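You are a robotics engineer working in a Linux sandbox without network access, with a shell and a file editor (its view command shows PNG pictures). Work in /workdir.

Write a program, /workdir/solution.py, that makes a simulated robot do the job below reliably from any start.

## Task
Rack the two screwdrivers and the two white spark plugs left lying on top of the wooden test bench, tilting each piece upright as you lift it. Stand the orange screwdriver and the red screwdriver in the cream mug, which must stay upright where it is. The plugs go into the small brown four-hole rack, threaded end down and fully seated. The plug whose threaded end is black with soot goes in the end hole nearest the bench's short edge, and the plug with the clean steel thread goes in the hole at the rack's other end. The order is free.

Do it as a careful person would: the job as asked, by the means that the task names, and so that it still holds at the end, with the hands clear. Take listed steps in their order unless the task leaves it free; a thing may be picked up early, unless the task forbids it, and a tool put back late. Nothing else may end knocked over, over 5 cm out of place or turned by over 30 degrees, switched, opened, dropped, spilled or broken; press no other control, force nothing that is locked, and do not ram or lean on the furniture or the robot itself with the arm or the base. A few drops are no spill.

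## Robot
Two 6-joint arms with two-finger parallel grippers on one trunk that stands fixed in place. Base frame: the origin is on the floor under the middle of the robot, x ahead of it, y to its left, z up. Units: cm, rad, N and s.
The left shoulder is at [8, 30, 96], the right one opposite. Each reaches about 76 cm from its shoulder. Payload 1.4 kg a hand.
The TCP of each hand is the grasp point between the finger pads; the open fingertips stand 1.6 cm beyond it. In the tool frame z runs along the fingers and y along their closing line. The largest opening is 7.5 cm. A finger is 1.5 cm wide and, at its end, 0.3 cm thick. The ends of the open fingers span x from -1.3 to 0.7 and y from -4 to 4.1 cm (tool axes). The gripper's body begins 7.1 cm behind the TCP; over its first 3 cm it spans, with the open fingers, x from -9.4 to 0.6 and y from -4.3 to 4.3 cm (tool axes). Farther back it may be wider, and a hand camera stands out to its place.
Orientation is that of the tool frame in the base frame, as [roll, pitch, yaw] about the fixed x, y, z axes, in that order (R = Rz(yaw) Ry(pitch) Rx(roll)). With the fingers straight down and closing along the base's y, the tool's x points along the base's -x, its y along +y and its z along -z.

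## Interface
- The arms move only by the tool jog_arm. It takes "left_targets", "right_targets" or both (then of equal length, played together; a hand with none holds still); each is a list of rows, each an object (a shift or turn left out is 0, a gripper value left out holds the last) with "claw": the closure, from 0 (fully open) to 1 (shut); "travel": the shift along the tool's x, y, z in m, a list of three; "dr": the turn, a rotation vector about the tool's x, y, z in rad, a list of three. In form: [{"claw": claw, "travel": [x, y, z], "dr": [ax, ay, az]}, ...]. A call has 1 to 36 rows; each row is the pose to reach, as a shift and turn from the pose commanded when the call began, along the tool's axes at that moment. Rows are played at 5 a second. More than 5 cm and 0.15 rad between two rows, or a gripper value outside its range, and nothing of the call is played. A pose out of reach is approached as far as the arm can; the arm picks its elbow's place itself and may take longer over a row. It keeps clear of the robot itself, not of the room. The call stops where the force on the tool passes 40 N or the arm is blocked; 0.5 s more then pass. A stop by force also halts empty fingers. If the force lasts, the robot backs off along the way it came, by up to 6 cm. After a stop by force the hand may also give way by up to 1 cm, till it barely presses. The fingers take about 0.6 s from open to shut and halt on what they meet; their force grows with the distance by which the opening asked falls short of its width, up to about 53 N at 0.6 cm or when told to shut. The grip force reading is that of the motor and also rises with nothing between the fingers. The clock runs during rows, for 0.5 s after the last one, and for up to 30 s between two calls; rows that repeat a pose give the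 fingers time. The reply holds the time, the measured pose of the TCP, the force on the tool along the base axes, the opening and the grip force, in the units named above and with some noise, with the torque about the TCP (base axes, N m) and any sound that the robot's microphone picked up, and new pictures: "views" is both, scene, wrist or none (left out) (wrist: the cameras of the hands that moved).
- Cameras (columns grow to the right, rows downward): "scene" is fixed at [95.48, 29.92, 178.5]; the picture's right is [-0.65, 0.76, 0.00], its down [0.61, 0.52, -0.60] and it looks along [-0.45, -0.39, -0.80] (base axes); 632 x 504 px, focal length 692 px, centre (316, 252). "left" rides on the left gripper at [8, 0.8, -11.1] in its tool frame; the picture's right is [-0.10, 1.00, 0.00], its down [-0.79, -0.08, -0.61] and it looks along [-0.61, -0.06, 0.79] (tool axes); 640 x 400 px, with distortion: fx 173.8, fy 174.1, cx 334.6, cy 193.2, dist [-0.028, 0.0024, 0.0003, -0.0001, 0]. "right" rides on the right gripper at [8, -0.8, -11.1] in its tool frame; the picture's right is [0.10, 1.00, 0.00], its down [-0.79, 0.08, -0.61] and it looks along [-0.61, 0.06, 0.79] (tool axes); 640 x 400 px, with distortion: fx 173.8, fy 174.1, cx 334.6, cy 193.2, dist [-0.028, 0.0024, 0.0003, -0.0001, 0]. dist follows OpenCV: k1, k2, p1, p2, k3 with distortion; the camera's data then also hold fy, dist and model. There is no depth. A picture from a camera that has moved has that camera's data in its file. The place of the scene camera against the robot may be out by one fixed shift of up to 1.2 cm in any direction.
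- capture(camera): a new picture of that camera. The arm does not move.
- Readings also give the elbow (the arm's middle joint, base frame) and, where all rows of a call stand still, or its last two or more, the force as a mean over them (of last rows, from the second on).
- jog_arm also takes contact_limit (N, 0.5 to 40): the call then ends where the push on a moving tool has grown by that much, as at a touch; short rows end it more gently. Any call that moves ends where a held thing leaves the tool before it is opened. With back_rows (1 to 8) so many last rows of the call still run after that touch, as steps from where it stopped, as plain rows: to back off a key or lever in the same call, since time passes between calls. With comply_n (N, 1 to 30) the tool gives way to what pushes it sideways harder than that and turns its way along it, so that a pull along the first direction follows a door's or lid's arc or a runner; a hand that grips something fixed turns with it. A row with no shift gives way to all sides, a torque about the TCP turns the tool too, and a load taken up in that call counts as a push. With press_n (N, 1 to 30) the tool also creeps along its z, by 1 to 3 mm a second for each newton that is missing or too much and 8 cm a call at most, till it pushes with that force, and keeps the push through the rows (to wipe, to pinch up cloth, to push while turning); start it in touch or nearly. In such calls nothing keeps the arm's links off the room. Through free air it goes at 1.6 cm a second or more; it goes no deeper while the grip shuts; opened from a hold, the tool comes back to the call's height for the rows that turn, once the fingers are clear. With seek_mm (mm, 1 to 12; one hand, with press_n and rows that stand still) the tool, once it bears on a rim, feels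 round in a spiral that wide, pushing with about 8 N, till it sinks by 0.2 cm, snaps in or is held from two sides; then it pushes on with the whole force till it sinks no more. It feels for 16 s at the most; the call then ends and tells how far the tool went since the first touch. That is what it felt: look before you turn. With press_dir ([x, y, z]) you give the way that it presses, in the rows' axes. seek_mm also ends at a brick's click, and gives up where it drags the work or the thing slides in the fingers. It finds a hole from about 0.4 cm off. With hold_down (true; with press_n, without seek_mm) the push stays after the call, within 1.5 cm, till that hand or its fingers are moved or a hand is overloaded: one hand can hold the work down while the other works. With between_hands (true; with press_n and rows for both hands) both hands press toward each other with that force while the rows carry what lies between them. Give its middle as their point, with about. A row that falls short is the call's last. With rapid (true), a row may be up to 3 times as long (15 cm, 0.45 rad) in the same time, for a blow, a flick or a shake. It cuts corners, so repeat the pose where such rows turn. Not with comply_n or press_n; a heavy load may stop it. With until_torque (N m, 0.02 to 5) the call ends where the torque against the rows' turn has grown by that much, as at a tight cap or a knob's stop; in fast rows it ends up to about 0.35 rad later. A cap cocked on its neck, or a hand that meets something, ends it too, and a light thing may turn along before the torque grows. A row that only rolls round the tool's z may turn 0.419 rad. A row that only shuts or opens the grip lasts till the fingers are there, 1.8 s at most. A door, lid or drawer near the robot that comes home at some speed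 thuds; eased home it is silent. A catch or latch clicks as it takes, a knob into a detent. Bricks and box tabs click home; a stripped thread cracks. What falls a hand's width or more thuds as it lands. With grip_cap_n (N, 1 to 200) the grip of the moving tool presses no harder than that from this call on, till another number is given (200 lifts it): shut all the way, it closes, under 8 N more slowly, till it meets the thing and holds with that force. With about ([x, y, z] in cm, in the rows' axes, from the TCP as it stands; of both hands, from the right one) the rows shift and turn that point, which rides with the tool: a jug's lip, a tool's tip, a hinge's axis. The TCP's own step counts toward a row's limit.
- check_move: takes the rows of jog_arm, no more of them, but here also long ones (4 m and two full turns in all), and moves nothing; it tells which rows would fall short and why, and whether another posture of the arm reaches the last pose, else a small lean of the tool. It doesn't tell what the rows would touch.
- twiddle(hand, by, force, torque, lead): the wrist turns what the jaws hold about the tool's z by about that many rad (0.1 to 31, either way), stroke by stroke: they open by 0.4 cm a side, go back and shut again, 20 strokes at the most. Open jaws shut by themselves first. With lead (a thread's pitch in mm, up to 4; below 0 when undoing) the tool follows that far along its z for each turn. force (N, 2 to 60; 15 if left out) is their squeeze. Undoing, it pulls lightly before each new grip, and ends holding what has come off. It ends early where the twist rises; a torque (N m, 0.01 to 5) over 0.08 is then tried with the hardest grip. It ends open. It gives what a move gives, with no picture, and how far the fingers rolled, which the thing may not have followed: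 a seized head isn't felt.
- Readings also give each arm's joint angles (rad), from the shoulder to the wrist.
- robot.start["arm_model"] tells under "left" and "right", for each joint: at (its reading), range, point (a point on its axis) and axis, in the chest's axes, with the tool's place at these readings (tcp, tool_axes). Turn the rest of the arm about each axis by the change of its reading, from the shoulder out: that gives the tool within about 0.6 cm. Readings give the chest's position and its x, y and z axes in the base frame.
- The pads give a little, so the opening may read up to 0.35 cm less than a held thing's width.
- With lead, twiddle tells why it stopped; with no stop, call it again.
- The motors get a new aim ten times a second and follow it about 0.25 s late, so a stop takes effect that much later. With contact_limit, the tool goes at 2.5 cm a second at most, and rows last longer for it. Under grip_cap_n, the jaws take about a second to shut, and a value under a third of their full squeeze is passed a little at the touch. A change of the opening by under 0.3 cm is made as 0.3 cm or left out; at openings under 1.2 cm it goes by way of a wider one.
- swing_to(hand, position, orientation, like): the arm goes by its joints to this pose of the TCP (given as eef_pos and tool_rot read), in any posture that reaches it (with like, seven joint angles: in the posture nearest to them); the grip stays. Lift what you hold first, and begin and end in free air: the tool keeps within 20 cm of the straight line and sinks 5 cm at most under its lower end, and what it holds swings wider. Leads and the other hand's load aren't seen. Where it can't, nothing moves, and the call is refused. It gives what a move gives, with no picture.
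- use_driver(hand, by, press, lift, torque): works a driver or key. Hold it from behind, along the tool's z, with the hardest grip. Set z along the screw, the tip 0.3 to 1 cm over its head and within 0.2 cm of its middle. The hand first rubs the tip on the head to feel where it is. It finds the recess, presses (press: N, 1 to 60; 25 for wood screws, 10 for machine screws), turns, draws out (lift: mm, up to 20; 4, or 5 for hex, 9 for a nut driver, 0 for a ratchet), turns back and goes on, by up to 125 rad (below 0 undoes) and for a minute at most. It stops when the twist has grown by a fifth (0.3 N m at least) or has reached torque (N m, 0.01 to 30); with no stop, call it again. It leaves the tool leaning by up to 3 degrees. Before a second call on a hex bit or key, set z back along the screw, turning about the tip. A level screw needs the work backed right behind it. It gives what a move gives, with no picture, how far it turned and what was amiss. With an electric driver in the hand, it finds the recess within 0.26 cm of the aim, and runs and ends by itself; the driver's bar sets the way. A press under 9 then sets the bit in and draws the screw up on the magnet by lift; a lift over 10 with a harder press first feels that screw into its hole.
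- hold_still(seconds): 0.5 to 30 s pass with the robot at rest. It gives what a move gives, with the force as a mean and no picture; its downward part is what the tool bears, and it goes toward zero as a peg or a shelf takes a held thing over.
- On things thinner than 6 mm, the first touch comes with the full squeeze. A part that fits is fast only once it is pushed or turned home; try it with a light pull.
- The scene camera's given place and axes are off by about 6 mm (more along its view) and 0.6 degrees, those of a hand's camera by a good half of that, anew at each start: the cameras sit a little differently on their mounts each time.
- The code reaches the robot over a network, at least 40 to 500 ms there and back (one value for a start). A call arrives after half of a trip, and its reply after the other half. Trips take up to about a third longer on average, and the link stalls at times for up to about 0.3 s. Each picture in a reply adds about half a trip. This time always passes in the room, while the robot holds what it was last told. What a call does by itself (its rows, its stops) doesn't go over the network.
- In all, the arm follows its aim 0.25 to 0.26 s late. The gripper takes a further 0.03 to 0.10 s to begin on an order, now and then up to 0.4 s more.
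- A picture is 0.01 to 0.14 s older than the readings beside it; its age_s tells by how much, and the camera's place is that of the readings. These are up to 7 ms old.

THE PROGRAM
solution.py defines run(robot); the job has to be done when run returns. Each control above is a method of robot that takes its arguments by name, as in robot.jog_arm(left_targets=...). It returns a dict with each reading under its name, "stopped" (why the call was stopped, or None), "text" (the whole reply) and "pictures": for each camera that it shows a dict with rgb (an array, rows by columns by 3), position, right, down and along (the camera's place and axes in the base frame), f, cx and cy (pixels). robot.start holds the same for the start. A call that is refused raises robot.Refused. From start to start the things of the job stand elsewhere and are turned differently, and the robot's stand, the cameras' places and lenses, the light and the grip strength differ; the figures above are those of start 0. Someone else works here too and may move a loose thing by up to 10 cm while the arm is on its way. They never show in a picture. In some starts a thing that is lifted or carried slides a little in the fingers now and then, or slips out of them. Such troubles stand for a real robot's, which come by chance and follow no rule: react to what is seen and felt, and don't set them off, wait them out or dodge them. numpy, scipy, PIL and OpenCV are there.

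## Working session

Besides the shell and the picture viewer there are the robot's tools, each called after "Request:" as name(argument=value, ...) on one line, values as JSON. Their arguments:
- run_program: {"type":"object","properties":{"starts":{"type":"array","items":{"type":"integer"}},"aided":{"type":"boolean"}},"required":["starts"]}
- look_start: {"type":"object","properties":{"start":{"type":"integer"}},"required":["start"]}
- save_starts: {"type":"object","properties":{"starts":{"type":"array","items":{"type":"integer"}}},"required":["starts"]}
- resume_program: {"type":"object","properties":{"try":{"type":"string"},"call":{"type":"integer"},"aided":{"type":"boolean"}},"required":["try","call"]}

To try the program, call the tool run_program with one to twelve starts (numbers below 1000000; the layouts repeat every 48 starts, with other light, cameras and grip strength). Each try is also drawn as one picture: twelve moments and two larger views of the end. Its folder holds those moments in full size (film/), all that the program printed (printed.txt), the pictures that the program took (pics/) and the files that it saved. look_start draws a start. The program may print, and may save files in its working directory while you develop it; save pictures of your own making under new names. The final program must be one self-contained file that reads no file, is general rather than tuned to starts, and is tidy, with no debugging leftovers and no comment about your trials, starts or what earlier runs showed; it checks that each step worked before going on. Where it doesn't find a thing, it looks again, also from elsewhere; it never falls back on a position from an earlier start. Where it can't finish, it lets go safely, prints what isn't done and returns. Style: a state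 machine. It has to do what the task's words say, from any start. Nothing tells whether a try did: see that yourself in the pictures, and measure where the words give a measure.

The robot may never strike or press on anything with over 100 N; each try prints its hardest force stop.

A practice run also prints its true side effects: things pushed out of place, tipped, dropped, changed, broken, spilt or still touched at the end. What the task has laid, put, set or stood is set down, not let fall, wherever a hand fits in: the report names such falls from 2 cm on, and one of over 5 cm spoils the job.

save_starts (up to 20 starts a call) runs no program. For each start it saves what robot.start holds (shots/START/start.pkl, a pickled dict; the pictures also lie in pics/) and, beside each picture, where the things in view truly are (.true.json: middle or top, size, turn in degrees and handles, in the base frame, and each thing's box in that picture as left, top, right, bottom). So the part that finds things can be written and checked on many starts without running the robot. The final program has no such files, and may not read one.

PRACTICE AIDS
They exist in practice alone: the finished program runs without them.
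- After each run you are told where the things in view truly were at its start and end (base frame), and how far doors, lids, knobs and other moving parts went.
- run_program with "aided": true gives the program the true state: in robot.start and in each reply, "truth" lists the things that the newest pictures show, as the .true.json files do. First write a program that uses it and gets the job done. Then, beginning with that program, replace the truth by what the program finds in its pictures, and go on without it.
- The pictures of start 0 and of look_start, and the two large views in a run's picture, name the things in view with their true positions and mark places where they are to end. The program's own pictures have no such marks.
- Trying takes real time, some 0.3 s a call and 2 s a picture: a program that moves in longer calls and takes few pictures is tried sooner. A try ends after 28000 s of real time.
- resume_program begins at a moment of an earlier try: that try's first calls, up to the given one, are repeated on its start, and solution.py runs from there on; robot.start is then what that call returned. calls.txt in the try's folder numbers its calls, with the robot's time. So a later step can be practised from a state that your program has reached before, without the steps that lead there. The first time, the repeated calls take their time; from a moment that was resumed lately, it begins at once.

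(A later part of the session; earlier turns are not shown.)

```bash
cd /workdir/dev; cat src/1_* src/2_*
```

```text
"""Stand two screwdrivers in the mug and seat two spark plugs in their rack.

The joint readings are some degrees off, so the hand cameras first find their true pose against the
bench's wood grain, and a filter learns each arm's errors from that. Every piece is then looked at,
gripped, tilted upright and lowered into its place. A piece that no hand can both pick up and stand
up with one grip is first laid down where one can. Lengths are in cm, angles in rad, and poses are
4 x 4 matrices in the base frame.
"""
import copy
import itertools
from dataclasses import dataclass
from enum import Enum

import cv2
import numpy as np
from scipy.spatial.transform import Rotation

UP = np.array([0.0, 0.0, 1.0])
BENCH = 86.0
SIDES = ("right", "left")


# ----------------------------------------------------------------------------------------------
# Geometry
# ----------------------------------------------------------------------------------------------

def length(v):
    return np.linalg.norm(v, axis=-1)


def unit(v):
    return v / np.maximum(length(v), 1e-9)[..., None]


def dot(a, b):
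    return (a * b).sum(-1)


def level(angle):
    """The horizontal unit vector with that heading."""
    return np.stack([np.cos(angle), np.sin(angle), np.zeros(np.shape(angle))], -1)


def heading(v):
    return np.arctan2(v[..., 1], v[..., 0])


def skew(v):
    return np.cross(np.eye(3), v)


def spin(axis, angle):
    """Rotation matrices about one coordinate axis."""
    i, j = (axis + 1) % 3, (axis + 2) % 3
    matrix = np.zeros(np.shape(angle) + (3, 3))
    matrix[..., axis, axis] = 1
    matrix[..., i, i] = matrix[..., j, j] = np.cos(angle)
    matrix[..., j, i] = np.sin(angle)
    matrix[..., i, j] = -np.sin(angle)
    return matrix


def turn_of(rotvec):
    return Rotation.from_rotvec(rotvec).as_matrix()


def rotvec_of(matrix):
    return Rotation.from_matrix(matrix).as_rotvec()


def pose_of(rotation, origin):
    pose = np.zeros(np.broadcast_shapes(np.shape(rotation)[:-2], np.shape(origin)[:-1]) + (4, 4))
    pose[..., :3, :3], pose[..., :3, 3], pose[..., 3, 3] = rotation, origin, 1
    return pose


def frame(origin, z, x):
    """The pose with this z axis whose x axis is as near to x as can be."""
    z = unit(z)
    x = unit(x - z * dot(x, z)[..., None])
    return pose_of(np.stack(np.broadcast_arrays(x, np.cross(z, x), z), -1), origin)


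def shifted(pose, shift):
    return pose_of(pose[..., :3, :3], pose[..., :3, 3] + shift)


def carry(pose, points):
    """Points given in a pose's frame, in the frame around it."""
    return points @ np.swapaxes(pose[..., :3, :3], -1, -2) + pose[..., None, :3, 3]


def combinations(*choices):
    """One flat array for each list of choices, together holding every combination."""
    return [grid.ravel() for grid in np.meshgrid(*choices, indexing="ij")]


def climb(score, start, spread, rounds=10, count=120):
    """Maximise a batched score by drawing ever closer around the best draws."""
    rng = np.random.default_rng(0)
    best, root = np.array(start, float), np.diag(np.array(spread, float))
    for _ in range(rounds):
        draws = best + rng.normal(size=(count, len(best))) @ root.T
        draws[0] = best
        elite = draws[np.argsort(-score(draws))[:count // 8]]
        scatter = (elite - best).T @ (elite - best) / len(elite)
        root = np.linalg.cholesky(0.8 * scatter + 0.15 * root @ root.T)
        best = elite.mean(0)
    return best, float(score(best[None])[0])


# ----------------------------------------------------------------------------------------------
# Arm kinematics
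# ----------------------------------------------------------------------------------------------

MIRROR = {"right": 1, "left": -1}
ARM_BASE = {"right": np.array([6.0, -30.0, 96.0]), "left": np.array([6.0, 30.0, 96.0])}
SHOULDER, UPPER_ARM, FOREARM, ELBOW_BEND, WRIST_LINK = 2.0, 26.4, 25.224, 0.2402, 7.4
WRIST_TO_TCP = np.array([4.4, 0.0, 16.64])
JOINT_LOW = np.array([-2.583, -1.536, 0.035, -1.536, 0.035, -2.059])
JOINT_HIGH = np.array([3.019, 2.059, 3.054, 1.536, 3.107, 2.059])
FULL_OPENING = 7.5


def chain(side, q):
    """The tool pose for joint angles, with a point on each joint's axis and its direction."""
    m = MIRROR[side]
    q = np.moveaxis(np.asarray(q, float), -1, 0)
    swivel = spin(2, m * q[0])
    shoulder = ARM_BASE[side] + SHOULDER * swivel[..., 0]
    elbow = shoulder + UPPER_ARM * (swivel @ spin(1, q[1]))[..., 2]
    knuckle = elbow + FOREARM * (swivel @ spin(1, q[1] + q[2] - ELBOW_BEND))[..., 2]
    link = swivel @ spin(1, q[1] + q[2] + q[3])
    wrist = knuckle + WRIST_LINK * link[..., 2]
    tool = link @ spin(0, m * (q[4] - np.pi / 2)) @ spin(2, m * q[5])
    base = np.broadcast_to(ARM_BASE[side], wrist.shape)
    pitch = swivel[..., 1]
    points = np.stack([base, shoulder, elbow, knuckle, wrist, wrist], -2)
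    axes = np.stack([m * swivel[..., 2], pitch, pitch, pitch, m * link[..., 0], m * tool[..., 2]], -2)
    return pose_of(tool, wrist + tool @ WRIST_TO_TCP), points, axes


def solve(side, pose):
    """Elbow-up joint angles for tool poses; out of reach, the elbow comes out straight."""
    m = MIRROR[side]
    wrist = pose[..., :3, 3] - pose[..., :3, :3] @ WRIST_TO_TCP - ARM_BASE[side]
    swivel = heading(wrist)
    tool = spin(2, -swivel) @ pose[..., :3, :3]
    pitch = (np.arctan2(tool[..., 0, 2], tool[..., 2, 2]) + np.pi / 4) % (2 * np.pi) - np.pi / 4
    hand = spin(1, -pitch) @ tool
    out = length(wrist[..., :2]) - SHOULDER - WRIST_LINK * np.sin(pitch)
    rise = wrist[..., 2] - WRIST_LINK * np.cos(pitch)
    span = (out ** 2 + rise ** 2 - UPPER_ARM ** 2 - FOREARM ** 2) / (2 * UPPER_ARM * FOREARM)
    fold = np.arccos(np.clip(span, -1, 1))
    shoulder = np.arctan2(out, rise) - np.arctan2(FOREARM * np.sin(fold), UPPER_ARM + FOREARM * np.cos(fold))
    elbow = fold + ELBOW_BEND
    swing = np.pi / 2 - m * np.arcsin(np.clip(tool[..., 1, 2], -1, 1))
    roll = m * np.arctan2(-hand[..., 0, 1], hand[..., 0, 0])
    return np.stack([m * swivel, shoulder, elbow, pitch - shoulder - elbow, swing, roll], -1)


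def joint_margin(q):
    """How far the joints are from their stops and the elbow from being straight."""
    stops = np.minimum(q - JOINT_LOW, JOINT_HIGH - q).min(-1)
    return np.minimum(stops, 0.5 * (q[..., 2] - ELBOW_BEND - 0.16))


def joint_load(side, q):
    """The weight's torque on each joint, as a share of the most that joint bears."""
    tool, points, axes = chain(side, q)
    hand = carry(tool, np.array([[-4.2, 0.0, -9.0]]))
    masses = np.concatenate([points[..., 2:5, :], hand], -2)
    weights = np.array([1.05, 0.85, 0.4, 0.7]) * (np.arange(4) >= np.arange(6)[:, None] - 2)
    moment = weights @ masses - weights.sum(1)[:, None] * points
    return dot(axes, np.cross(moment, -UP)) / np.array([1.0, 100.0, 60.0, 15.0, 10.0, 10.0])


# ----------------------------------------------------------------------------------------------
# Cameras and their calibration
# ----------------------------------------------------------------------------------------------

class Camera:
    """A picture with the lens and the pose it was taken from."""

    def __init__(self, name, picture):
        self.name, self.rgb = name, np.asarray(picture["rgb"])[..., :3].astype(np.float32)
        self.pose = frame(np.array(picture["position"], float), np.array(picture["along"], float),
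                          np.array(picture["right"], float))
        self.focal = np.array([picture["f"], picture.get("fy", picture["f"])], float)
        self.centre = np.array([picture["cx"], picture["cy"]], float)
        self.distortion = np.array(picture.get("dist", np.zeros(5)), float)

    @property
    def eye(self):
        return self.pose[:3, 3]

    def at(self, pose):
        moved = copy.copy(self)
        moved.pose = pose
        return moved

    def distort(self, flat):
        k1, k2, p1, p2, k3 = self.distortion
        r2 = dot(flat, flat)[..., None]
        tangential = np.array([p2, p1])
        return flat * (1 + r2 * (k1 + r2 * (k2 + r2 * k3)) + 2 * dot(flat, tangential)[..., None]) + r2 * tangential

    def project(self, points):
        local = (points - self.eye) @ self.pose[:3, :3]
        flat = np.clip(local[..., :2] / np.maximum(local[..., 2:], 1e-3), -3, 3)
        return self.distort(flat) * self.focal + self.centre

    def rays(self, pixels):
        seen = (np.asarray(pixels, float) - self.centre) / self.focal
        flat = seen
        for _ in range(8):
            flat = flat + seen - self.distort(flat)
        return np.concatenate([flat, np.ones_like(flat[..., :1])], -1) @ self.pose[:3, :3].T

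    def on_plane(self, pixels, height):
        rays = self.rays(pixels)
        return self.eye + rays * (height - self.eye[2]) / np.minimum(rays[..., 2:], -1e-3)

    def frames(self, points):
        """Which points fall within the picture."""
        pixels = self.project(points)
        inside = ((pixels > 1) & (pixels < np.array(self.rgb.shape[1::-1]) - 2)).all(-1)
        return inside & (unit(points - self.eye) @ self.pose[:3, 2] > 0.4)

    def shows(self, points):
        """Which points fall within the picture and well clear of the camera's own hand."""
        across, down = np.moveaxis((self.project(points) - self.centre) / self.focal, -1, 0)
        hand = (down > -0.2) & (np.abs(across) < np.minimum(0.55 + 0.9 * down, 0.85))
        return self.frames(points) & ~(hand & (self.name != "scene"))


def blur(image, sigma):
    return cv2.GaussianBlur(image, (0, 0), sigma)


def sample(image, pixels):
    """Image values at (column, row) positions of any array shape."""
    flat = np.asarray(pixels, np.float32).reshape(-1, 2)
    padded = np.resize(flat, (-(-len(flat) // 1024), 1024, 2))
    values = cv2.remap(image, padded, None, cv2.INTER_LINEAR)
    return values.reshape((-1,) + image.shape[2:])[:len(flat)].reshape(np.shape(pixels)[:-1] + image.shape[2:])


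CELL = 0.2
GRID = np.stack(combinations(np.arange(30, 100, CELL), np.arange(-55, 40, CELL), [BENCH]), -1)
GRID = GRID.reshape(round(70 / CELL), -1, 3)
GRAIN_BANDS = ((0.8, 3.0), (0.4, 1.5), (0.17, 0.8))
GRAIN_WEIGHTS = np.array([(0.6, 1.0), (1.0, 0.8), (1.0, 0.3)])


def cell_of(points):
    """The (column, row) of places in images laid over GRID."""
    return (points[..., 1::-1] - GRID[0, 0, 1::-1]) / CELL


def grain(camera):
    """The wood's pattern in brightness and hue, and its weight, over GRID; from coarse to fine."""
    pixels = camera.project(GRID)
    distance = length(GRID - camera.eye)
    depth = (GRID - camera.eye) @ camera.pose[:3, 2]
    footprint = distance * np.abs(depth) / (camera.eye[2] - BENCH) / camera.focal[0] + 1e-6
    soften = np.clip(CELL / footprint / 3 - 0.3, 0, 1)[..., None].astype(np.float32)
    top = sample(camera.rgb, pixels) * (1 - soften) + sample(blur(camera.rgb, 1.3), pixels) * soften
    logs = np.log(top + 4)
    light, smooth = logs.mean(2), blur(logs, 1.0)
    warm, yellow = smooth[..., 0] - smooth[..., 1], smooth[..., 1] - smooth[..., 2]
    wood = camera.shows(GRID) & (top.max(2) < 250) & (smooth.mean(2) > 3.6)
    wood &= (warm > 0.08) & (warm < 0.5) & (yellow > 0.08) & (yellow < 0.65)
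    edges = np.hypot(*np.gradient(blur(light, 0.8))) > 0.075
    wood &= cv2.dilate(edges.astype(np.uint8), np.ones((5, 5))) == 0
    wood = cv2.morphologyEx(wood.astype(np.uint8), cv2.MORPH_OPEN, np.ones((7, 7)))
    wood = cv2.erode(wood, np.ones((3, 3))).astype(np.float32)
    channels = np.dstack([light, logs[..., 0] - logs[..., 2]])

    def mean(values, width):
        return blur(values * wood[..., None], width / CELL) / (blur(wood, width / CELL)[..., None] + 1e-4)

    layers = []
    for fine, coarse in GRAIN_BANDS:
        band = (mean(channels, fine) - mean(channels, coarse)) * wood[..., None]
        band = np.clip(band / np.sqrt(mean(band * band, 2.5 * coarse) + 0.004 ** 2), -2.5, 2.5)
        weight = wood * np.clip(1.5 - footprint / (3.5 * fine), 0, 1)
        layers.append(np.dstack([band, weight]).astype(np.float32))
    return layers


def nudged(pose, step):
    """Camera poses after a small turn about the eye and a shift, both along the base axes."""
    return pose_of(turn_of(step[..., :3]) @ pose[..., :3, :3], pose[..., :3, 3] + step[..., 3:])


def nudge_between(start, end):
    return np.concatenate([rotvec_of(end[..., :3, :3] @ start[:3, :3].T), end[..., :3, 3] - start[:3, 3]], -1)


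class BenchMap:
    """The wood grain as the scene camera shows it; hand cameras find their pose against it."""

    def __init__(self, camera):
        self.camera = camera
        self.layers = []
        for layer in grain(camera):
            inner = cv2.erode((layer[..., 2] > 0).astype(np.uint8), np.ones((3, 3)))[..., None]
            slopes = np.dstack(np.gradient(layer[..., :2], CELL, axis=(0, 1))) * inner
            self.layers.append((layer, slopes.astype(np.float32)))
        self.place(camera.pose)

    def place(self, scene_pose):
        """Take a better pose of the scene camera into account."""
        corners = GRID[[0, 0, -1, -1], [0, -1, 0, -1]]
        cells = cell_of(self.camera.on_plane(self.camera.at(scene_pose).project(corners), BENCH))
        self.warp = cv2.getPerspectiveTransform(corners[:, :2].astype(np.float32), cells.astype(np.float32))
        self.eye = scene_pose[:3, 3]

    def compare(self, band, patch, poses, with_scene=False):
        """For each pose: the correlation, its significance and the normal equations for a nudge."""
        rays, seen, weight, share = patch
        rays = rays @ np.swapaxes(poses[:, :3, :3], 1, 2)
        rays *= (BENCH - poses[:, None, 2:3, 3]) / np.minimum(rays[..., 2:], -0.3)
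        points = poses[:, None, :3, 3] + rays
        cells = cv2.perspectiveTransform(np.ascontiguousarray(points[..., :2]), self.warp)
        known, slopes = (sample(image, cells) for image in self.layers[band])
        weight = (weight * known[..., 2] * share)[..., None] * GRAIN_WEIGHTS[band]
        known = known[..., :2]
        match = (weight * seen * known).sum((1, 2)) / np.sqrt(
            (weight * seen ** 2).sum((1, 2)) * (weight * known ** 2).sum((1, 2)) + 1e-9)

        def sensitivity(ray):
            gx, gy = slopes[..., :2], slopes[..., 2:]
            gz = -(gx * ray[..., 0:1] + gy * ray[..., 1:2]) / np.minimum(ray[..., 2:], -1e-3)
            slope = np.stack([gx, gy, gz], -1)
            return np.concatenate([np.cross(ray[:, :, None], slope), slope], -1).reshape(len(poses), -1, 6)

        jacobian = sensitivity(rays)
        if with_scene:
            jacobian = np.concatenate([jacobian, -sensitivity(points - self.eye)], -1)
        gain = np.clip(match, 0.3, 1)[:, None, None]
        error = (seen - gain * known).reshape(len(poses), -1, 1)
        weighted = jacobian * (weight.reshape(error.shape) / (1 + error ** 2 / 4))
        information = 0.8 * gain * np.swapaxes(weighted, 1, 2) @ jacobian
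        return match, match * np.sqrt(weight.sum((1, 2))), information, (weighted * error).sum(1)

    @staticmethod
    def patch(camera, layers, band, count):
        """Some of the wood that a camera sees: its rays, pattern, weights and independent share."""
        values = layers[band].reshape(-1, 3)
        usable = np.flatnonzero(values[:, 2] > 0.2)
        if len(usable) < 400:
            return None
        chosen = np.random.default_rng(0).choice(usable, min(count, len(usable)), replace=False)
        rays = (GRID.reshape(-1, 3)[chosen] - camera.eye) @ camera.pose[:3, :3]
        share = len(usable) * (CELL / (5 * GRAIN_BANDS[band][0])) ** 2 / len(chosen)
        return rays, values[chosen, :2], values[chosen, 2], share

    def locate(self, camera, covariance):
        """The pose that fits a picture and what it tells of both cameras' nudges; None if none fits."""
        prior = np.linalg.inv(covariance)
        lost = np.trace(covariance[:3, :3]) > 0.03 ** 2
        steps = np.random.default_rng(1).multivariate_normal(np.zeros(6), covariance, 60 if lost else 8)
        steps[0] = 0
        poses = nudged(camera.pose, steps)
        layers, laid_from = grain(camera), camera
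        for band, count, keep in ((0, 500, 14), (1, 1500, 4), (2, 4000, 1), (2, 8000, 1))[0 if lost else 1:]:
            if lost and len(poses) == 1:
                laid_from = camera.at(poses[0])
                layers = grain(laid_from)
            patch = self.patch(laid_from, layers, band, count)
            if patch is None:
                return None
            for _ in range(8):
                _, significance, information, pull = self.compare(band, patch, poses)
                off = nudge_between(camera.pose, poses)
                poses = nudged(poses, np.linalg.solve(information + prior, (pull - off @ prior)[..., None])[..., 0])
            poses = poses[np.argsort(dot(off @ prior, off) - significance * np.abs(significance))[:keep]]
        match, significance, information, pull = self.compare(2, patch, poses, with_scene=True)
        self.last = (match[0], significance[0])  # dev
        if match[0] < 0.42 or significance[0] < 6:
            return None
        return poses[0], information[0], pull[0]


FINGER_BACK = np.array([(0.56, 4.06, 1.48), (0.55, 4.13, 1.17), (0.54, 4.33, 0.15), (0.53, 4.50, -0.88),
                        (0.51, 4.89, -1.91), (0.50, 5.35, -2.94), (0.49, 5.80, -3.97), (0.47, 6.24, -4.99)])
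FINGER_BELLY = np.array([(-0.86, 3.86, 1.48), (-1.19, 3.86, 1.07), (-2.00, 3.86, 0.25), (-2.67, 3.86, -0.78),
                         (-3.36, 3.86, -1.81), (-3.99, 3.86, -2.83)])


def finger_shift(camera, light):
    """How far a hand camera sits from its stated place, told by the outline of the open fingers.

    The camera's pose is in the tool frame, and light is the log brightness with the bench behind.
    """
    def contrast(shifts):
        total = 0
        for mirror, (edge, outward) in itertools.product((1, -1), ((FINGER_BACK, 1), (FINGER_BELLY, -1))):
            corners = camera.project(edge * [1, mirror, 1] - shifts[:, None])
            steps = np.diff(corners, axis=1)
            normals = unit(steps)[..., ::-1] * [1, -1] * mirror * outward
            for part in (0.17, 0.5, 0.83):
                pixels = corners[:, :-1] + part * steps
                total = total + (sample(image, pixels + normals) - sample(image, pixels - normals)).sum(1)
        return total

    shift = np.zeros(3)
    for sigma, spread in ((2.0, 0.4), (0.7, 0.1)):
        image = blur(light, sigma)
        shift, _ = climb(contrast, shift, [spread] * 3, count=240)
    return shift


class Calibration:
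    """A Kalman filter for the scene camera's pose and for what the arms' readings leave out."""

    PARTS = {"offset": [0.03] * 6, "sag": [0.012] * 6, "play": [0.003] * 6,
             "camera turn": [0.006] * 3, "camera shift": [0.35] * 3, "base shift": [0.15] * 3}
    SCENE_SPREAD = [0.008] * 3 + [1.0] * 3
    PICTURE_NOISE = np.diag([0.001] * 3 + [0.04] * 3 + [0.0] * 6) ** 2

    def __init__(self, scene, mounts):
        self.map, self.mounts = BenchMap(scene), mounts
        spread, self.index = list(self.SCENE_SPREAD), {}
        for side, (part, sigmas) in itertools.product(SIDES, self.PARTS.items()):
            self.index[side, part] = np.arange(len(sigmas)) + len(spread)
            spread += sigmas
        self.state, self.covariance = np.zeros(len(spread)), np.diag(spread) ** 2
        self.seen_at = {side: np.zeros(6) for side in SIDES}

    def part(self, side, name):
        return self.state[self.index[side, name]]

    def scene_pose(self):
        return nudged(self.map.camera.pose, self.state[:6])

    def freeze_scene(self):
        """Keep the scene camera's pose from now on, so that places once measured stay valid."""
        self.absorb(np.eye(6, len(self.state)), np.diag(1e4 / np.diag(self.covariance)[:6]), np.zeros(6))

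    def play_left(self, side, q):
        """The share of the joints' play that still holds this far from the last picture."""
        return np.exp(-length(q - self.seen_at[side]) / 0.8)

    def joint_error(self, side, q):
        return (self.part(side, "offset") + self.part(side, "sag") * joint_load(side, q)
                + self.part(side, "play") * self.play_left(side, q)[..., None])

    def chain(self, side, q):
        """The true chain of an arm whose joints read q."""
        tool, points, axes = chain(side, q + self.joint_error(side, q))
        shift = self.part(side, "base shift")
        return shifted(tool, shift), points + shift, axes

    def joints(self, side, pose):
        """What the joints read when the tool truly has this pose."""
        true = solve(side, shifted(pose, -self.part(side, "base shift")))
        q = true - self.joint_error(side, true - self.part(side, "offset"))
        return np.where(true[..., 2:3] > ELBOW_BEND + 0.1, q, true)

    def camera_pose(self, side, q):
        """A hand camera's true pose, and how a change of the state would nudge it."""
        tool, points, axes = self.chain(side, q)
        mount = np.concatenate([self.part(side, "camera turn"), self.part(side, "camera shift")])
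        pose = tool @ nudged(self.mounts[side], mount)
        joints = np.hstack([axes, np.cross(axes, pose[:3, 3] - points)]).T
        turned, nothing = tool[:3, :3], np.zeros((3, 3))
        effects = {"offset": joints, "sag": joints * joint_load(side, q), "play": joints,
                   "camera turn": np.vstack([turned, nothing]), "camera shift": np.vstack([nothing, turned]),
                   "base shift": np.vstack([nothing, np.eye(3)])}
        jacobian = np.zeros((6, len(self.state)))
        for part, effect in effects.items():
            jacobian[:, self.index[side, part]] = effect
        return pose, jacobian

    def absorb(self, jacobian, information, pull):
        spread = self.covariance @ jacobian.T
        gain = spread @ np.linalg.inv(np.eye(len(pull)) + information @ jacobian @ spread)
        self.state = self.state + gain @ pull
        self.covariance = self.covariance - gain @ information @ spread.T
        self.covariance = (self.covariance + self.covariance.T) / 2

    def see_fingers(self, cameras):
        side = cameras[0].name
        light = np.mean([np.log(camera.rgb[..., 0] + 20) for camera in cameras], 0)
        shift = finger_shift(cameras[0].at(self.mounts[side]), light)
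        jacobian = np.zeros((3, len(self.state)))
        jacobian[:, self.index[side, "camera shift"]] = np.eye(3)
        jacobian[:, self.index[side, "camera turn"]] = skew(self.mounts[side][:3, 3] + UP)
        information = np.eye(3) / 0.05 ** 2
        self.absorb(jacobian, information, information @ (shift - jacobian @ self.state))

    def see_bench(self, camera, q):
        """Learn from a hand camera's picture taken at readings q; tells whether the grain matched."""
        side = camera.name
        play, kept = self.index[side, "play"], self.play_left(side, q)
        self.state[play] *= kept
        self.covariance[play] *= kept
        self.covariance[:, play] *= kept
        self.covariance[play, play] += (1 - kept ** 2) * np.square(self.PARTS["play"])
        self.seen_at[side] = q
        expected, jacobian = self.camera_pose(side, q)
        doubt = jacobian @ self.covariance @ jacobian.T + self.PICTURE_NOISE[:6, :6] + self.covariance[:6, :6]
        found = self.map.locate(camera.at(expected), 2 * doubt)
        if found is None:
            return False
        pose, information, pull = found
        off = nudge_between(expected, pose)
        self.innovation = off  # dev
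        if off @ np.linalg.solve(doubt, off) > 30:
            self.covariance[play, play] += 0.012 ** 2
        pull = pull + information[:, :6] @ off
        soften = np.linalg.inv(np.eye(12) + information @ self.PICTURE_NOISE)
        self.absorb(np.vstack([jacobian, np.eye(6, len(self.state))]), soften @ information, soften @ pull)
        self.map.place(self.scene_pose())
        return True
```

```bash
cd /workdir/dev; cat src/3_*
```

```text
# ----------------------------------------------------------------------------------------------
# Finding things in pictures
# ----------------------------------------------------------------------------------------------

RED, ORANGE, WHITE, METAL, CREAM = range(5)


def ramp(value, none, full):
    return np.clip((value - none) / (full - none), 0, 1)


def wood_colour(cameras):
    """The bench top's colour as this camera renders it, from pictures whose pose is known."""
    middle = GRID[75:225:3, 150:350:3]
    colours = np.concatenate([sample(camera.rgb, camera.project(middle))[camera.shows(middle)]
                              for camera in cameras])
    return np.median(colours, 0)


class View:
    """A placed camera's picture, read against the wood's colour, and the spheres that may block it."""

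    def __init__(self, camera, wood):
        self.camera, self.blockers = camera, np.zeros((0, 4))
        self.shade = (camera.rgb / wood.mean()).astype(np.float32)
        self.light = np.log(self.shade.mean(2) + 0.1)
        red, green, blue = np.moveaxis(np.log((blur(camera.rgb, 0.6) + 8) / (wood + 8)), -1, 0)
        warm, yellow = red - green, green - blue
        pale = -(warm + yellow) / np.log((wood[0] + 8) / (wood[2] + 8))
        self.looks = np.dstack([
            ramp(warm, 0.2, 0.5) * ramp(yellow, 0.05, -0.1),
            ramp(warm, 0.08, 0.24) * ramp(yellow, -0.06, 0.08) * ramp(red, -0.7, -0.3),
            ramp(pale, 0.3, 0.6) * ramp(blue, 0.35, 0.8),
            ramp(pale, 0.15, 0.55),
            ramp(warm, -0.04, -0.14) * ramp(blue, -0.4, 0.1)]).astype(np.float32)

    def behind(self, spheres):
        """This view with more in the way; what lies right at the camera is the camera itself."""
        view = copy.copy(self)
        view.blockers = np.r_[self.blockers, spheres[length(spheres[:, :3] - self.camera.eye) > spheres[:, 3] + 3.5]]
        return view

    def pixel_size(self, points):
        return length(points - self.camera.eye) / self.camera.focal[0]

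    def clear(self, points):
        """Which of these points the camera can see."""
        sight = points - self.camera.eye
        centres = self.blockers[:, :3] - self.camera.eye
        along = np.minimum(unit(sight) @ centres.T, length(sight)[..., None])
        miss = dot(centres, centres) - 2 * along * (unit(sight) @ centres.T) + along ** 2
        return self.camera.frames(points) & (miss > self.blockers[:, 3] ** 2).all(-1)


class Shape:
    """A round thing along z from its lower end: parts of (from, to, radius, radius, look, weight)."""

    def __init__(self, parts, step):
        self.parts, self.colour = parts, max(parts, key=lambda part: part[5])[4]
        limbs, ends = [], []
        for i, (low, high, first, last, look, weight) in enumerate(parts):
            count = max(2, round((high - low) / step))
            for share, side in itertools.product((np.arange(count) + 0.5) / count, (-1, 1)):
                radius = first + share * (last - first)
                limbs.append((low + share * (high - low), radius, radius, side * np.pi / 2, 0, look, weight, i))
            below = parts[i - 1][3] if i else 0
            above = parts[i + 1][2] if i + 1 < len(parts) else 0
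            for height, radius, other, outward in ((low, first, below, -1), (high, last, above, 1)):
                for angle in (-0.6, 0, 0.6) if other < radius or look == WHITE else ():
                    ends.append((height, radius, other, angle, outward, look, weight, i))
        self.height, self.radius, self.other, self.angle, self.outward, look, self.weight, part = np.array(limbs + ends).T
        self.look, self.in_part = look.astype(int), part == np.arange(len(parts))[:, None]

    def outline(self, poses, eye):
        """Points on the edges that an eye sees, and the directions that lead out of each part there."""
        axis = poses[:, None, :3, 2]
        centres = poses[:, None, :3, 3] + self.height[:, None] * axis
        toward = unit(eye - centres)
        tilt = dot(toward, axis)
        side = unit(np.cross(axis, toward))
        facing = tilt * self.outward > 0
        radius = np.where(facing == (self.other < self.radius), self.radius, np.maximum(self.radius, self.other))
        front = np.where(facing & (self.other < self.radius), -1, 1) * np.cos(self.angle)
        points = centres + radius[..., None] * (front[..., None] * np.cross(side, axis)
                                                + np.sin(self.angle)[:, None] * side)
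        lengthwise = self.outward[:, None] * unit(axis - tilt[..., None] * toward)
        return points, np.where(self.outward[:, None] == 0, np.sign(self.angle)[:, None] * side, lengthwise)

    def evidence(self, view, poses, reach):
        """For each pose and edge point: how the looks change across it, and how sharp an edge it is."""
        points, normals = self.outline(poses, view.camera.eye)
        reach = np.maximum(reach, 1.1 * view.pixel_size(points))
        inner = view.camera.project(points - normals * np.minimum(reach, self.radius)[..., None])
        outer = view.camera.project(points + normals * reach[..., None])
        looks = (sample(view.looks, inner) - sample(view.looks, outer))[:, np.arange(len(self.look)), self.look]
        return looks, np.log1p(length(sample(view.shade, inner) - sample(view.shade, outer)) / 0.2)

    def visible(self, view, pose):
        """The edge points' shares of the whole outline, 0 for those that are hidden."""
        return self.weight / self.weight.sum() * view.clear(self.outline(pose[None], view.camera.eye)[0][0])

    def quality(self, view, pose, seen):
        """How well all the parts in sight stand out: about 1 for the thing itself."""
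        clues = self.evidence(view, pose[None], 0.3)[0][0] + 0.4 * self.evidence(view, pose[None], 0.0)[1][0]
        shares = self.in_part @ seen
        parts = self.in_part @ (seen * clues) / np.maximum(shares, 1e-6)
        return np.exp(np.log(np.maximum(parts, 0.05)) @ shares / shares.sum())


PLUG = Shape([(0.0, 1.9, 0.7, 0.7, METAL, 1.0), (1.9, 3.0, 0.9, 0.9, METAL, 1.0), (3.0, 4.1, 1.08, 1.08, METAL, 0.6),
              (4.1, 7.5, 0.72, 0.5, WHITE, 1.3), (7.5, 8.5, 0.3, 0.3, METAL, 0.5)], 0.5)
DRIVERS = {look: Shape([(0.0, 7.0, 0.25, 0.3, METAL, 0.9), (7.0, 17.0, 1.4, 1.4, look, 1.0)], 1.1)
           for look in (RED, ORANGE)}
MUG_RADIUS, MUG_HEIGHT, MUG_BORE, MUG_FLOOR = 3.9, 9.5, 3.5, 1.0
HANDLE_ARC = np.array([(5.2, -1.5), (6.3, -2.1), (7.1, -3.3), (7.2, -4.6), (6.8, -5.9), (5.8, -6.8)])


def varied(pose, pivot, steps):
    """A thing's pose after shifts along its own axes and tilts about a point on its z axis."""
    turns = turn_of(np.c_[steps[:, 3:], np.zeros(len(steps))])
    return pose @ pose_of(turns, steps[:, :3] + pivot * (UP - turns[..., 2]))


def fit(shape, views, pose, pivot, spread, reaches=(0.4, 0.0), trust=0.02):
    """The pose near this one that the views bear out best, and its quality."""
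    spread = np.array(spread, float)
    free = np.flatnonzero(spread)
    views = [(view, shape.visible(view, pose)) for view in views]
    views = [(view, seen) for view, seen in views if seen.sum() > 0.25]
    if not views:
        return pose, 0.0

    def poses_for(draws):
        return varied(pose, pivot, draws @ np.diag(spread)[free])

    def score(draws):
        total = -trust * dot(draws, draws)
        for view, weight in views:
            looks, edges = shape.evidence(view, poses_for(draws), reach)
            total = total + (looks * (2.0 if reach else 0.5) + edges) @ weight
        return total

    best = np.zeros(len(free))
    for stage, reach in enumerate(reaches):
        best, _ = climb(score, best, np.full(len(free), 0.3 if stage else 1.0), rounds=7, count=96)
    found = poses_for(best[None])[0]
    quality = sum(shape.quality(view, found, seen) * seen.sum() for view, seen in views)
    return found, quality / max(sum(seen.sum() for _, seen in views), 0.55)


def search(shape, view, poses, count):
    """The few of many poses that a view bears out best, no two of them alike."""
    if not len(poses):
        return []
    scores = shape.evidence(view, poses, 0.6)[0] @ shape.weight
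    ends = carry(poses, np.outer([0, shape.parts[-1][1]], UP))
    chosen = []
    while len(chosen) < count and scores.max() > 0.1 * shape.weight.sum():
        best = np.argmax(scores)
        chosen.append(poses[best])
        scores[length(ends - ends[best]).max(1) < 4] = 0
    return chosen


def rim_evidence(view, centres, inside, outside):
    """How much brighter a level rim is than what lies within and without, at points all round it."""
    outward = level(np.linspace(0, 2 * np.pi, 20, endpoint=False))
    middle = centres[..., None, :] + outward * (inside + outside) / 2
    normal = unit(np.cross(np.cross(UP, outward), view.camera.eye - middle))
    normal *= np.sign(dot(normal, outward))[..., None] * 1.1 * view.pixel_size(middle)[..., None]
    half = outward * (outside - inside) / 2

    def step(edge, across):
        return (sample(view.light, view.camera.project(edge - across))
                - sample(view.light, view.camera.project(edge + across)))

    return step(middle - half, -normal), step(middle + half, normal), middle


SLEEVE_BORE, SLEEVE_RADIUS, HOLE_PITCH = 1.2, 1.8, 5.0
HOLE_FLOOR, SLEEVE_TOP = BENCH + 1.2, BENCH + 3.6
HOLES = np.outer(np.arange(4) * HOLE_PITCH, [1.0, 0.0, 0.0])


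def sleeve_evidence(view, centres):
    within, without, points = rim_evidence(view, centres, SLEEVE_BORE, SLEEVE_RADIUS)
    return np.tanh(within) + 0.3 * np.tanh(without), points


def mug_evidence(view, centres):
    within, without, points = rim_evidence(view, centres, MUG_BORE, MUG_RADIUS)
    pale = sample(view.looks, view.camera.project(points))[..., CREAM]
    return (np.tanh(within / 0.25) + np.tanh(without / 0.25)) * (0.15 + 0.35 * pale), points


def fit_rims(evidence, views, centres_for, spread):
    """The parameters for which the views best bear out some rims, and how well they do (0 to 1)."""
    start = np.zeros(len(spread))
    views = [(view, view.clear(evidence(view, centres_for(start[None]))[1][0])) for view in views]
    views = [(view, seen / seen.size) for view, seen in views if seen.mean() > 0.2]
    if not views:
        return start, 0.0

    def scores(draws):
        return np.array([(evidence(view, centres_for(draws))[0] * seen).sum((1, 2)) for view, seen in views])

    best, _ = climb(lambda draws: scores(draws).sum(0), start, spread, rounds=9, count=96)
    return best, max(score / max(seen.sum(), 0.5) for score, (_, seen) in zip(scores(best[None])[:, 0], views))


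def fit_rack(views, rack, spread=0.4):
    """Refine the rack's pose: its origin is the mouth of the hole nearest the robot's end of the bench."""
    def poses_for(draws):
        return rack @ pose_of(spin(2, draws[:, 3]), draws[:, :3])

    best, quality = fit_rims(sleeve_evidence, views, lambda draws: carry(poses_for(draws), HOLES),
                             [spread, spread, 0.2 * spread, 0.04 * spread])
    return poses_for(best[None])[0], quality


def fit_mug(views, rim, spread=0.6):
    """Refine the place of the middle of the mug's rim."""
    best, quality = fit_rims(mug_evidence, views, lambda draws: rim + (draws @ np.eye(2, 3))[:, None], [spread] * 2)
    return rim + best @ np.eye(2, 3), quality


def search_rack(view):
    centres = GRID[::2, ::2] + (SLEEVE_TOP - BENCH) * UP
    seen = view.camera.shows(centres)
    scores = np.zeros(seen.shape, np.float32)
    scores[seen] = sleeve_evidence(view, centres[seen])[0].mean(-1)
    scores = cv2.dilate(scores, np.ones((2, 2)))
    best = (-np.inf, None)
    for turn in np.radians(np.arange(-30, 31, 2)):
        row = np.array([sample(scores, cell_of(centres + hole * HOLE_PITCH * level(turn)) / 2) for hole in range(4)])
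        total = row.mean(0) + row.min(0)
        if total.max() > best[0]:
            best = (total.max(), frame(centres.reshape(-1, 3)[total.argmax()], UP, level(turn)))
    return best[1]


def search_mug(view, centres):
    """The one of these places that looks most like the middle of the mug's rim."""
    around, down = combinations([-0.8, 0.0, 0.8], [1.5, 4.0, 6.5])
    wall = centres[:, None] + MUG_RADIUS * level(heading(view.camera.eye - centres)[:, None] + around) - down[:, None] * UP
    cream = sample(view.looks, view.camera.project(wall))[..., CREAM].mean(1) * view.camera.frames(centres)
    likely = cream >= 0.3 * cream.max()
    return centres[likely][(mug_evidence(view, centres[likely])[0].mean(-1) * (0.5 + cream[likely])).argmax()]


def colour_spots(view, look, height, size):
    """The places at that height where the view shows most of a colour, in a patch of about that size."""
    places = GRID[::2, ::2] + (height - BENCH) * UP
    strength = blur(sample(view.looks[..., look], view.camera.project(places)) * view.camera.frames(places),
                    size / (2 * CELL))
    peaks = (strength == cv2.dilate(strength, np.ones((5, 5)))) & (strength > 0.06)
    spots = places[peaks][np.argsort(-strength[peaks])]
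    return spots[view.clear(spots)]


def handle_points(rim, turn):
    return rim + HANDLE_ARC[:, :1] * level(turn)[..., None, :] + HANDLE_ARC[:, 1:] * UP


def handle_heading(views, rim):
    """Which way the mug's handle points."""
    turns = np.radians(np.arange(0, 360, 8))
    body = rim - np.outer([1.5, 4.0, 6.5], UP)
    total = np.zeros(len(turns))
    for view in views:
        points = [handle_points(rim, turns + aside) for aside in (0, -0.35, 0.35)]
        sight = unit(points[0] - view.camera.eye)
        apart = (length(np.cross(sight[..., None, :], body - view.camera.eye)) > MUG_RADIUS + 0.4).all(-1)
        on, left, right = (sample(view.looks, view.camera.project(p))[..., CREAM] for p in points)
        total += ((on - 0.25 * (left + right) - 0.35) * apart * view.clear(points[0])).sum(1)
    return turns[np.argmax(total + 0.5 * (np.roll(total, 1) + np.roll(total, -1)))]


def thread_shade(view, pose):
    """How bright a plug's thread is beside its hexagon and insulator; None where it cannot be seen."""
    shades = []
    for low, high, radius in ((0.4, 1.5, 0.45), (2.2, 3.9, 0.6), (4.6, 6.2, 0.35)):
        heights, across = combinations(np.linspace(low, high, 6), np.linspace(-radius, radius, 7))
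        points = carry(pose, np.outer(heights, UP))
        toward = unit(view.camera.eye - points)
        side = unit(np.cross(pose[:3, 2], toward))
        points += across[:, None] * side + radius * np.cross(side, pose[:3, 2])
        if view.clear(points).mean() < 0.8 or abs(toward[0] @ pose[:3, 2]) > 0.8:
            return None
        shades.append(np.log(sample(view.shade, view.camera.project(points))[:, 1].mean() + 0.02))
    return shades[0] - (shades[1] + shades[2]) / 2
```

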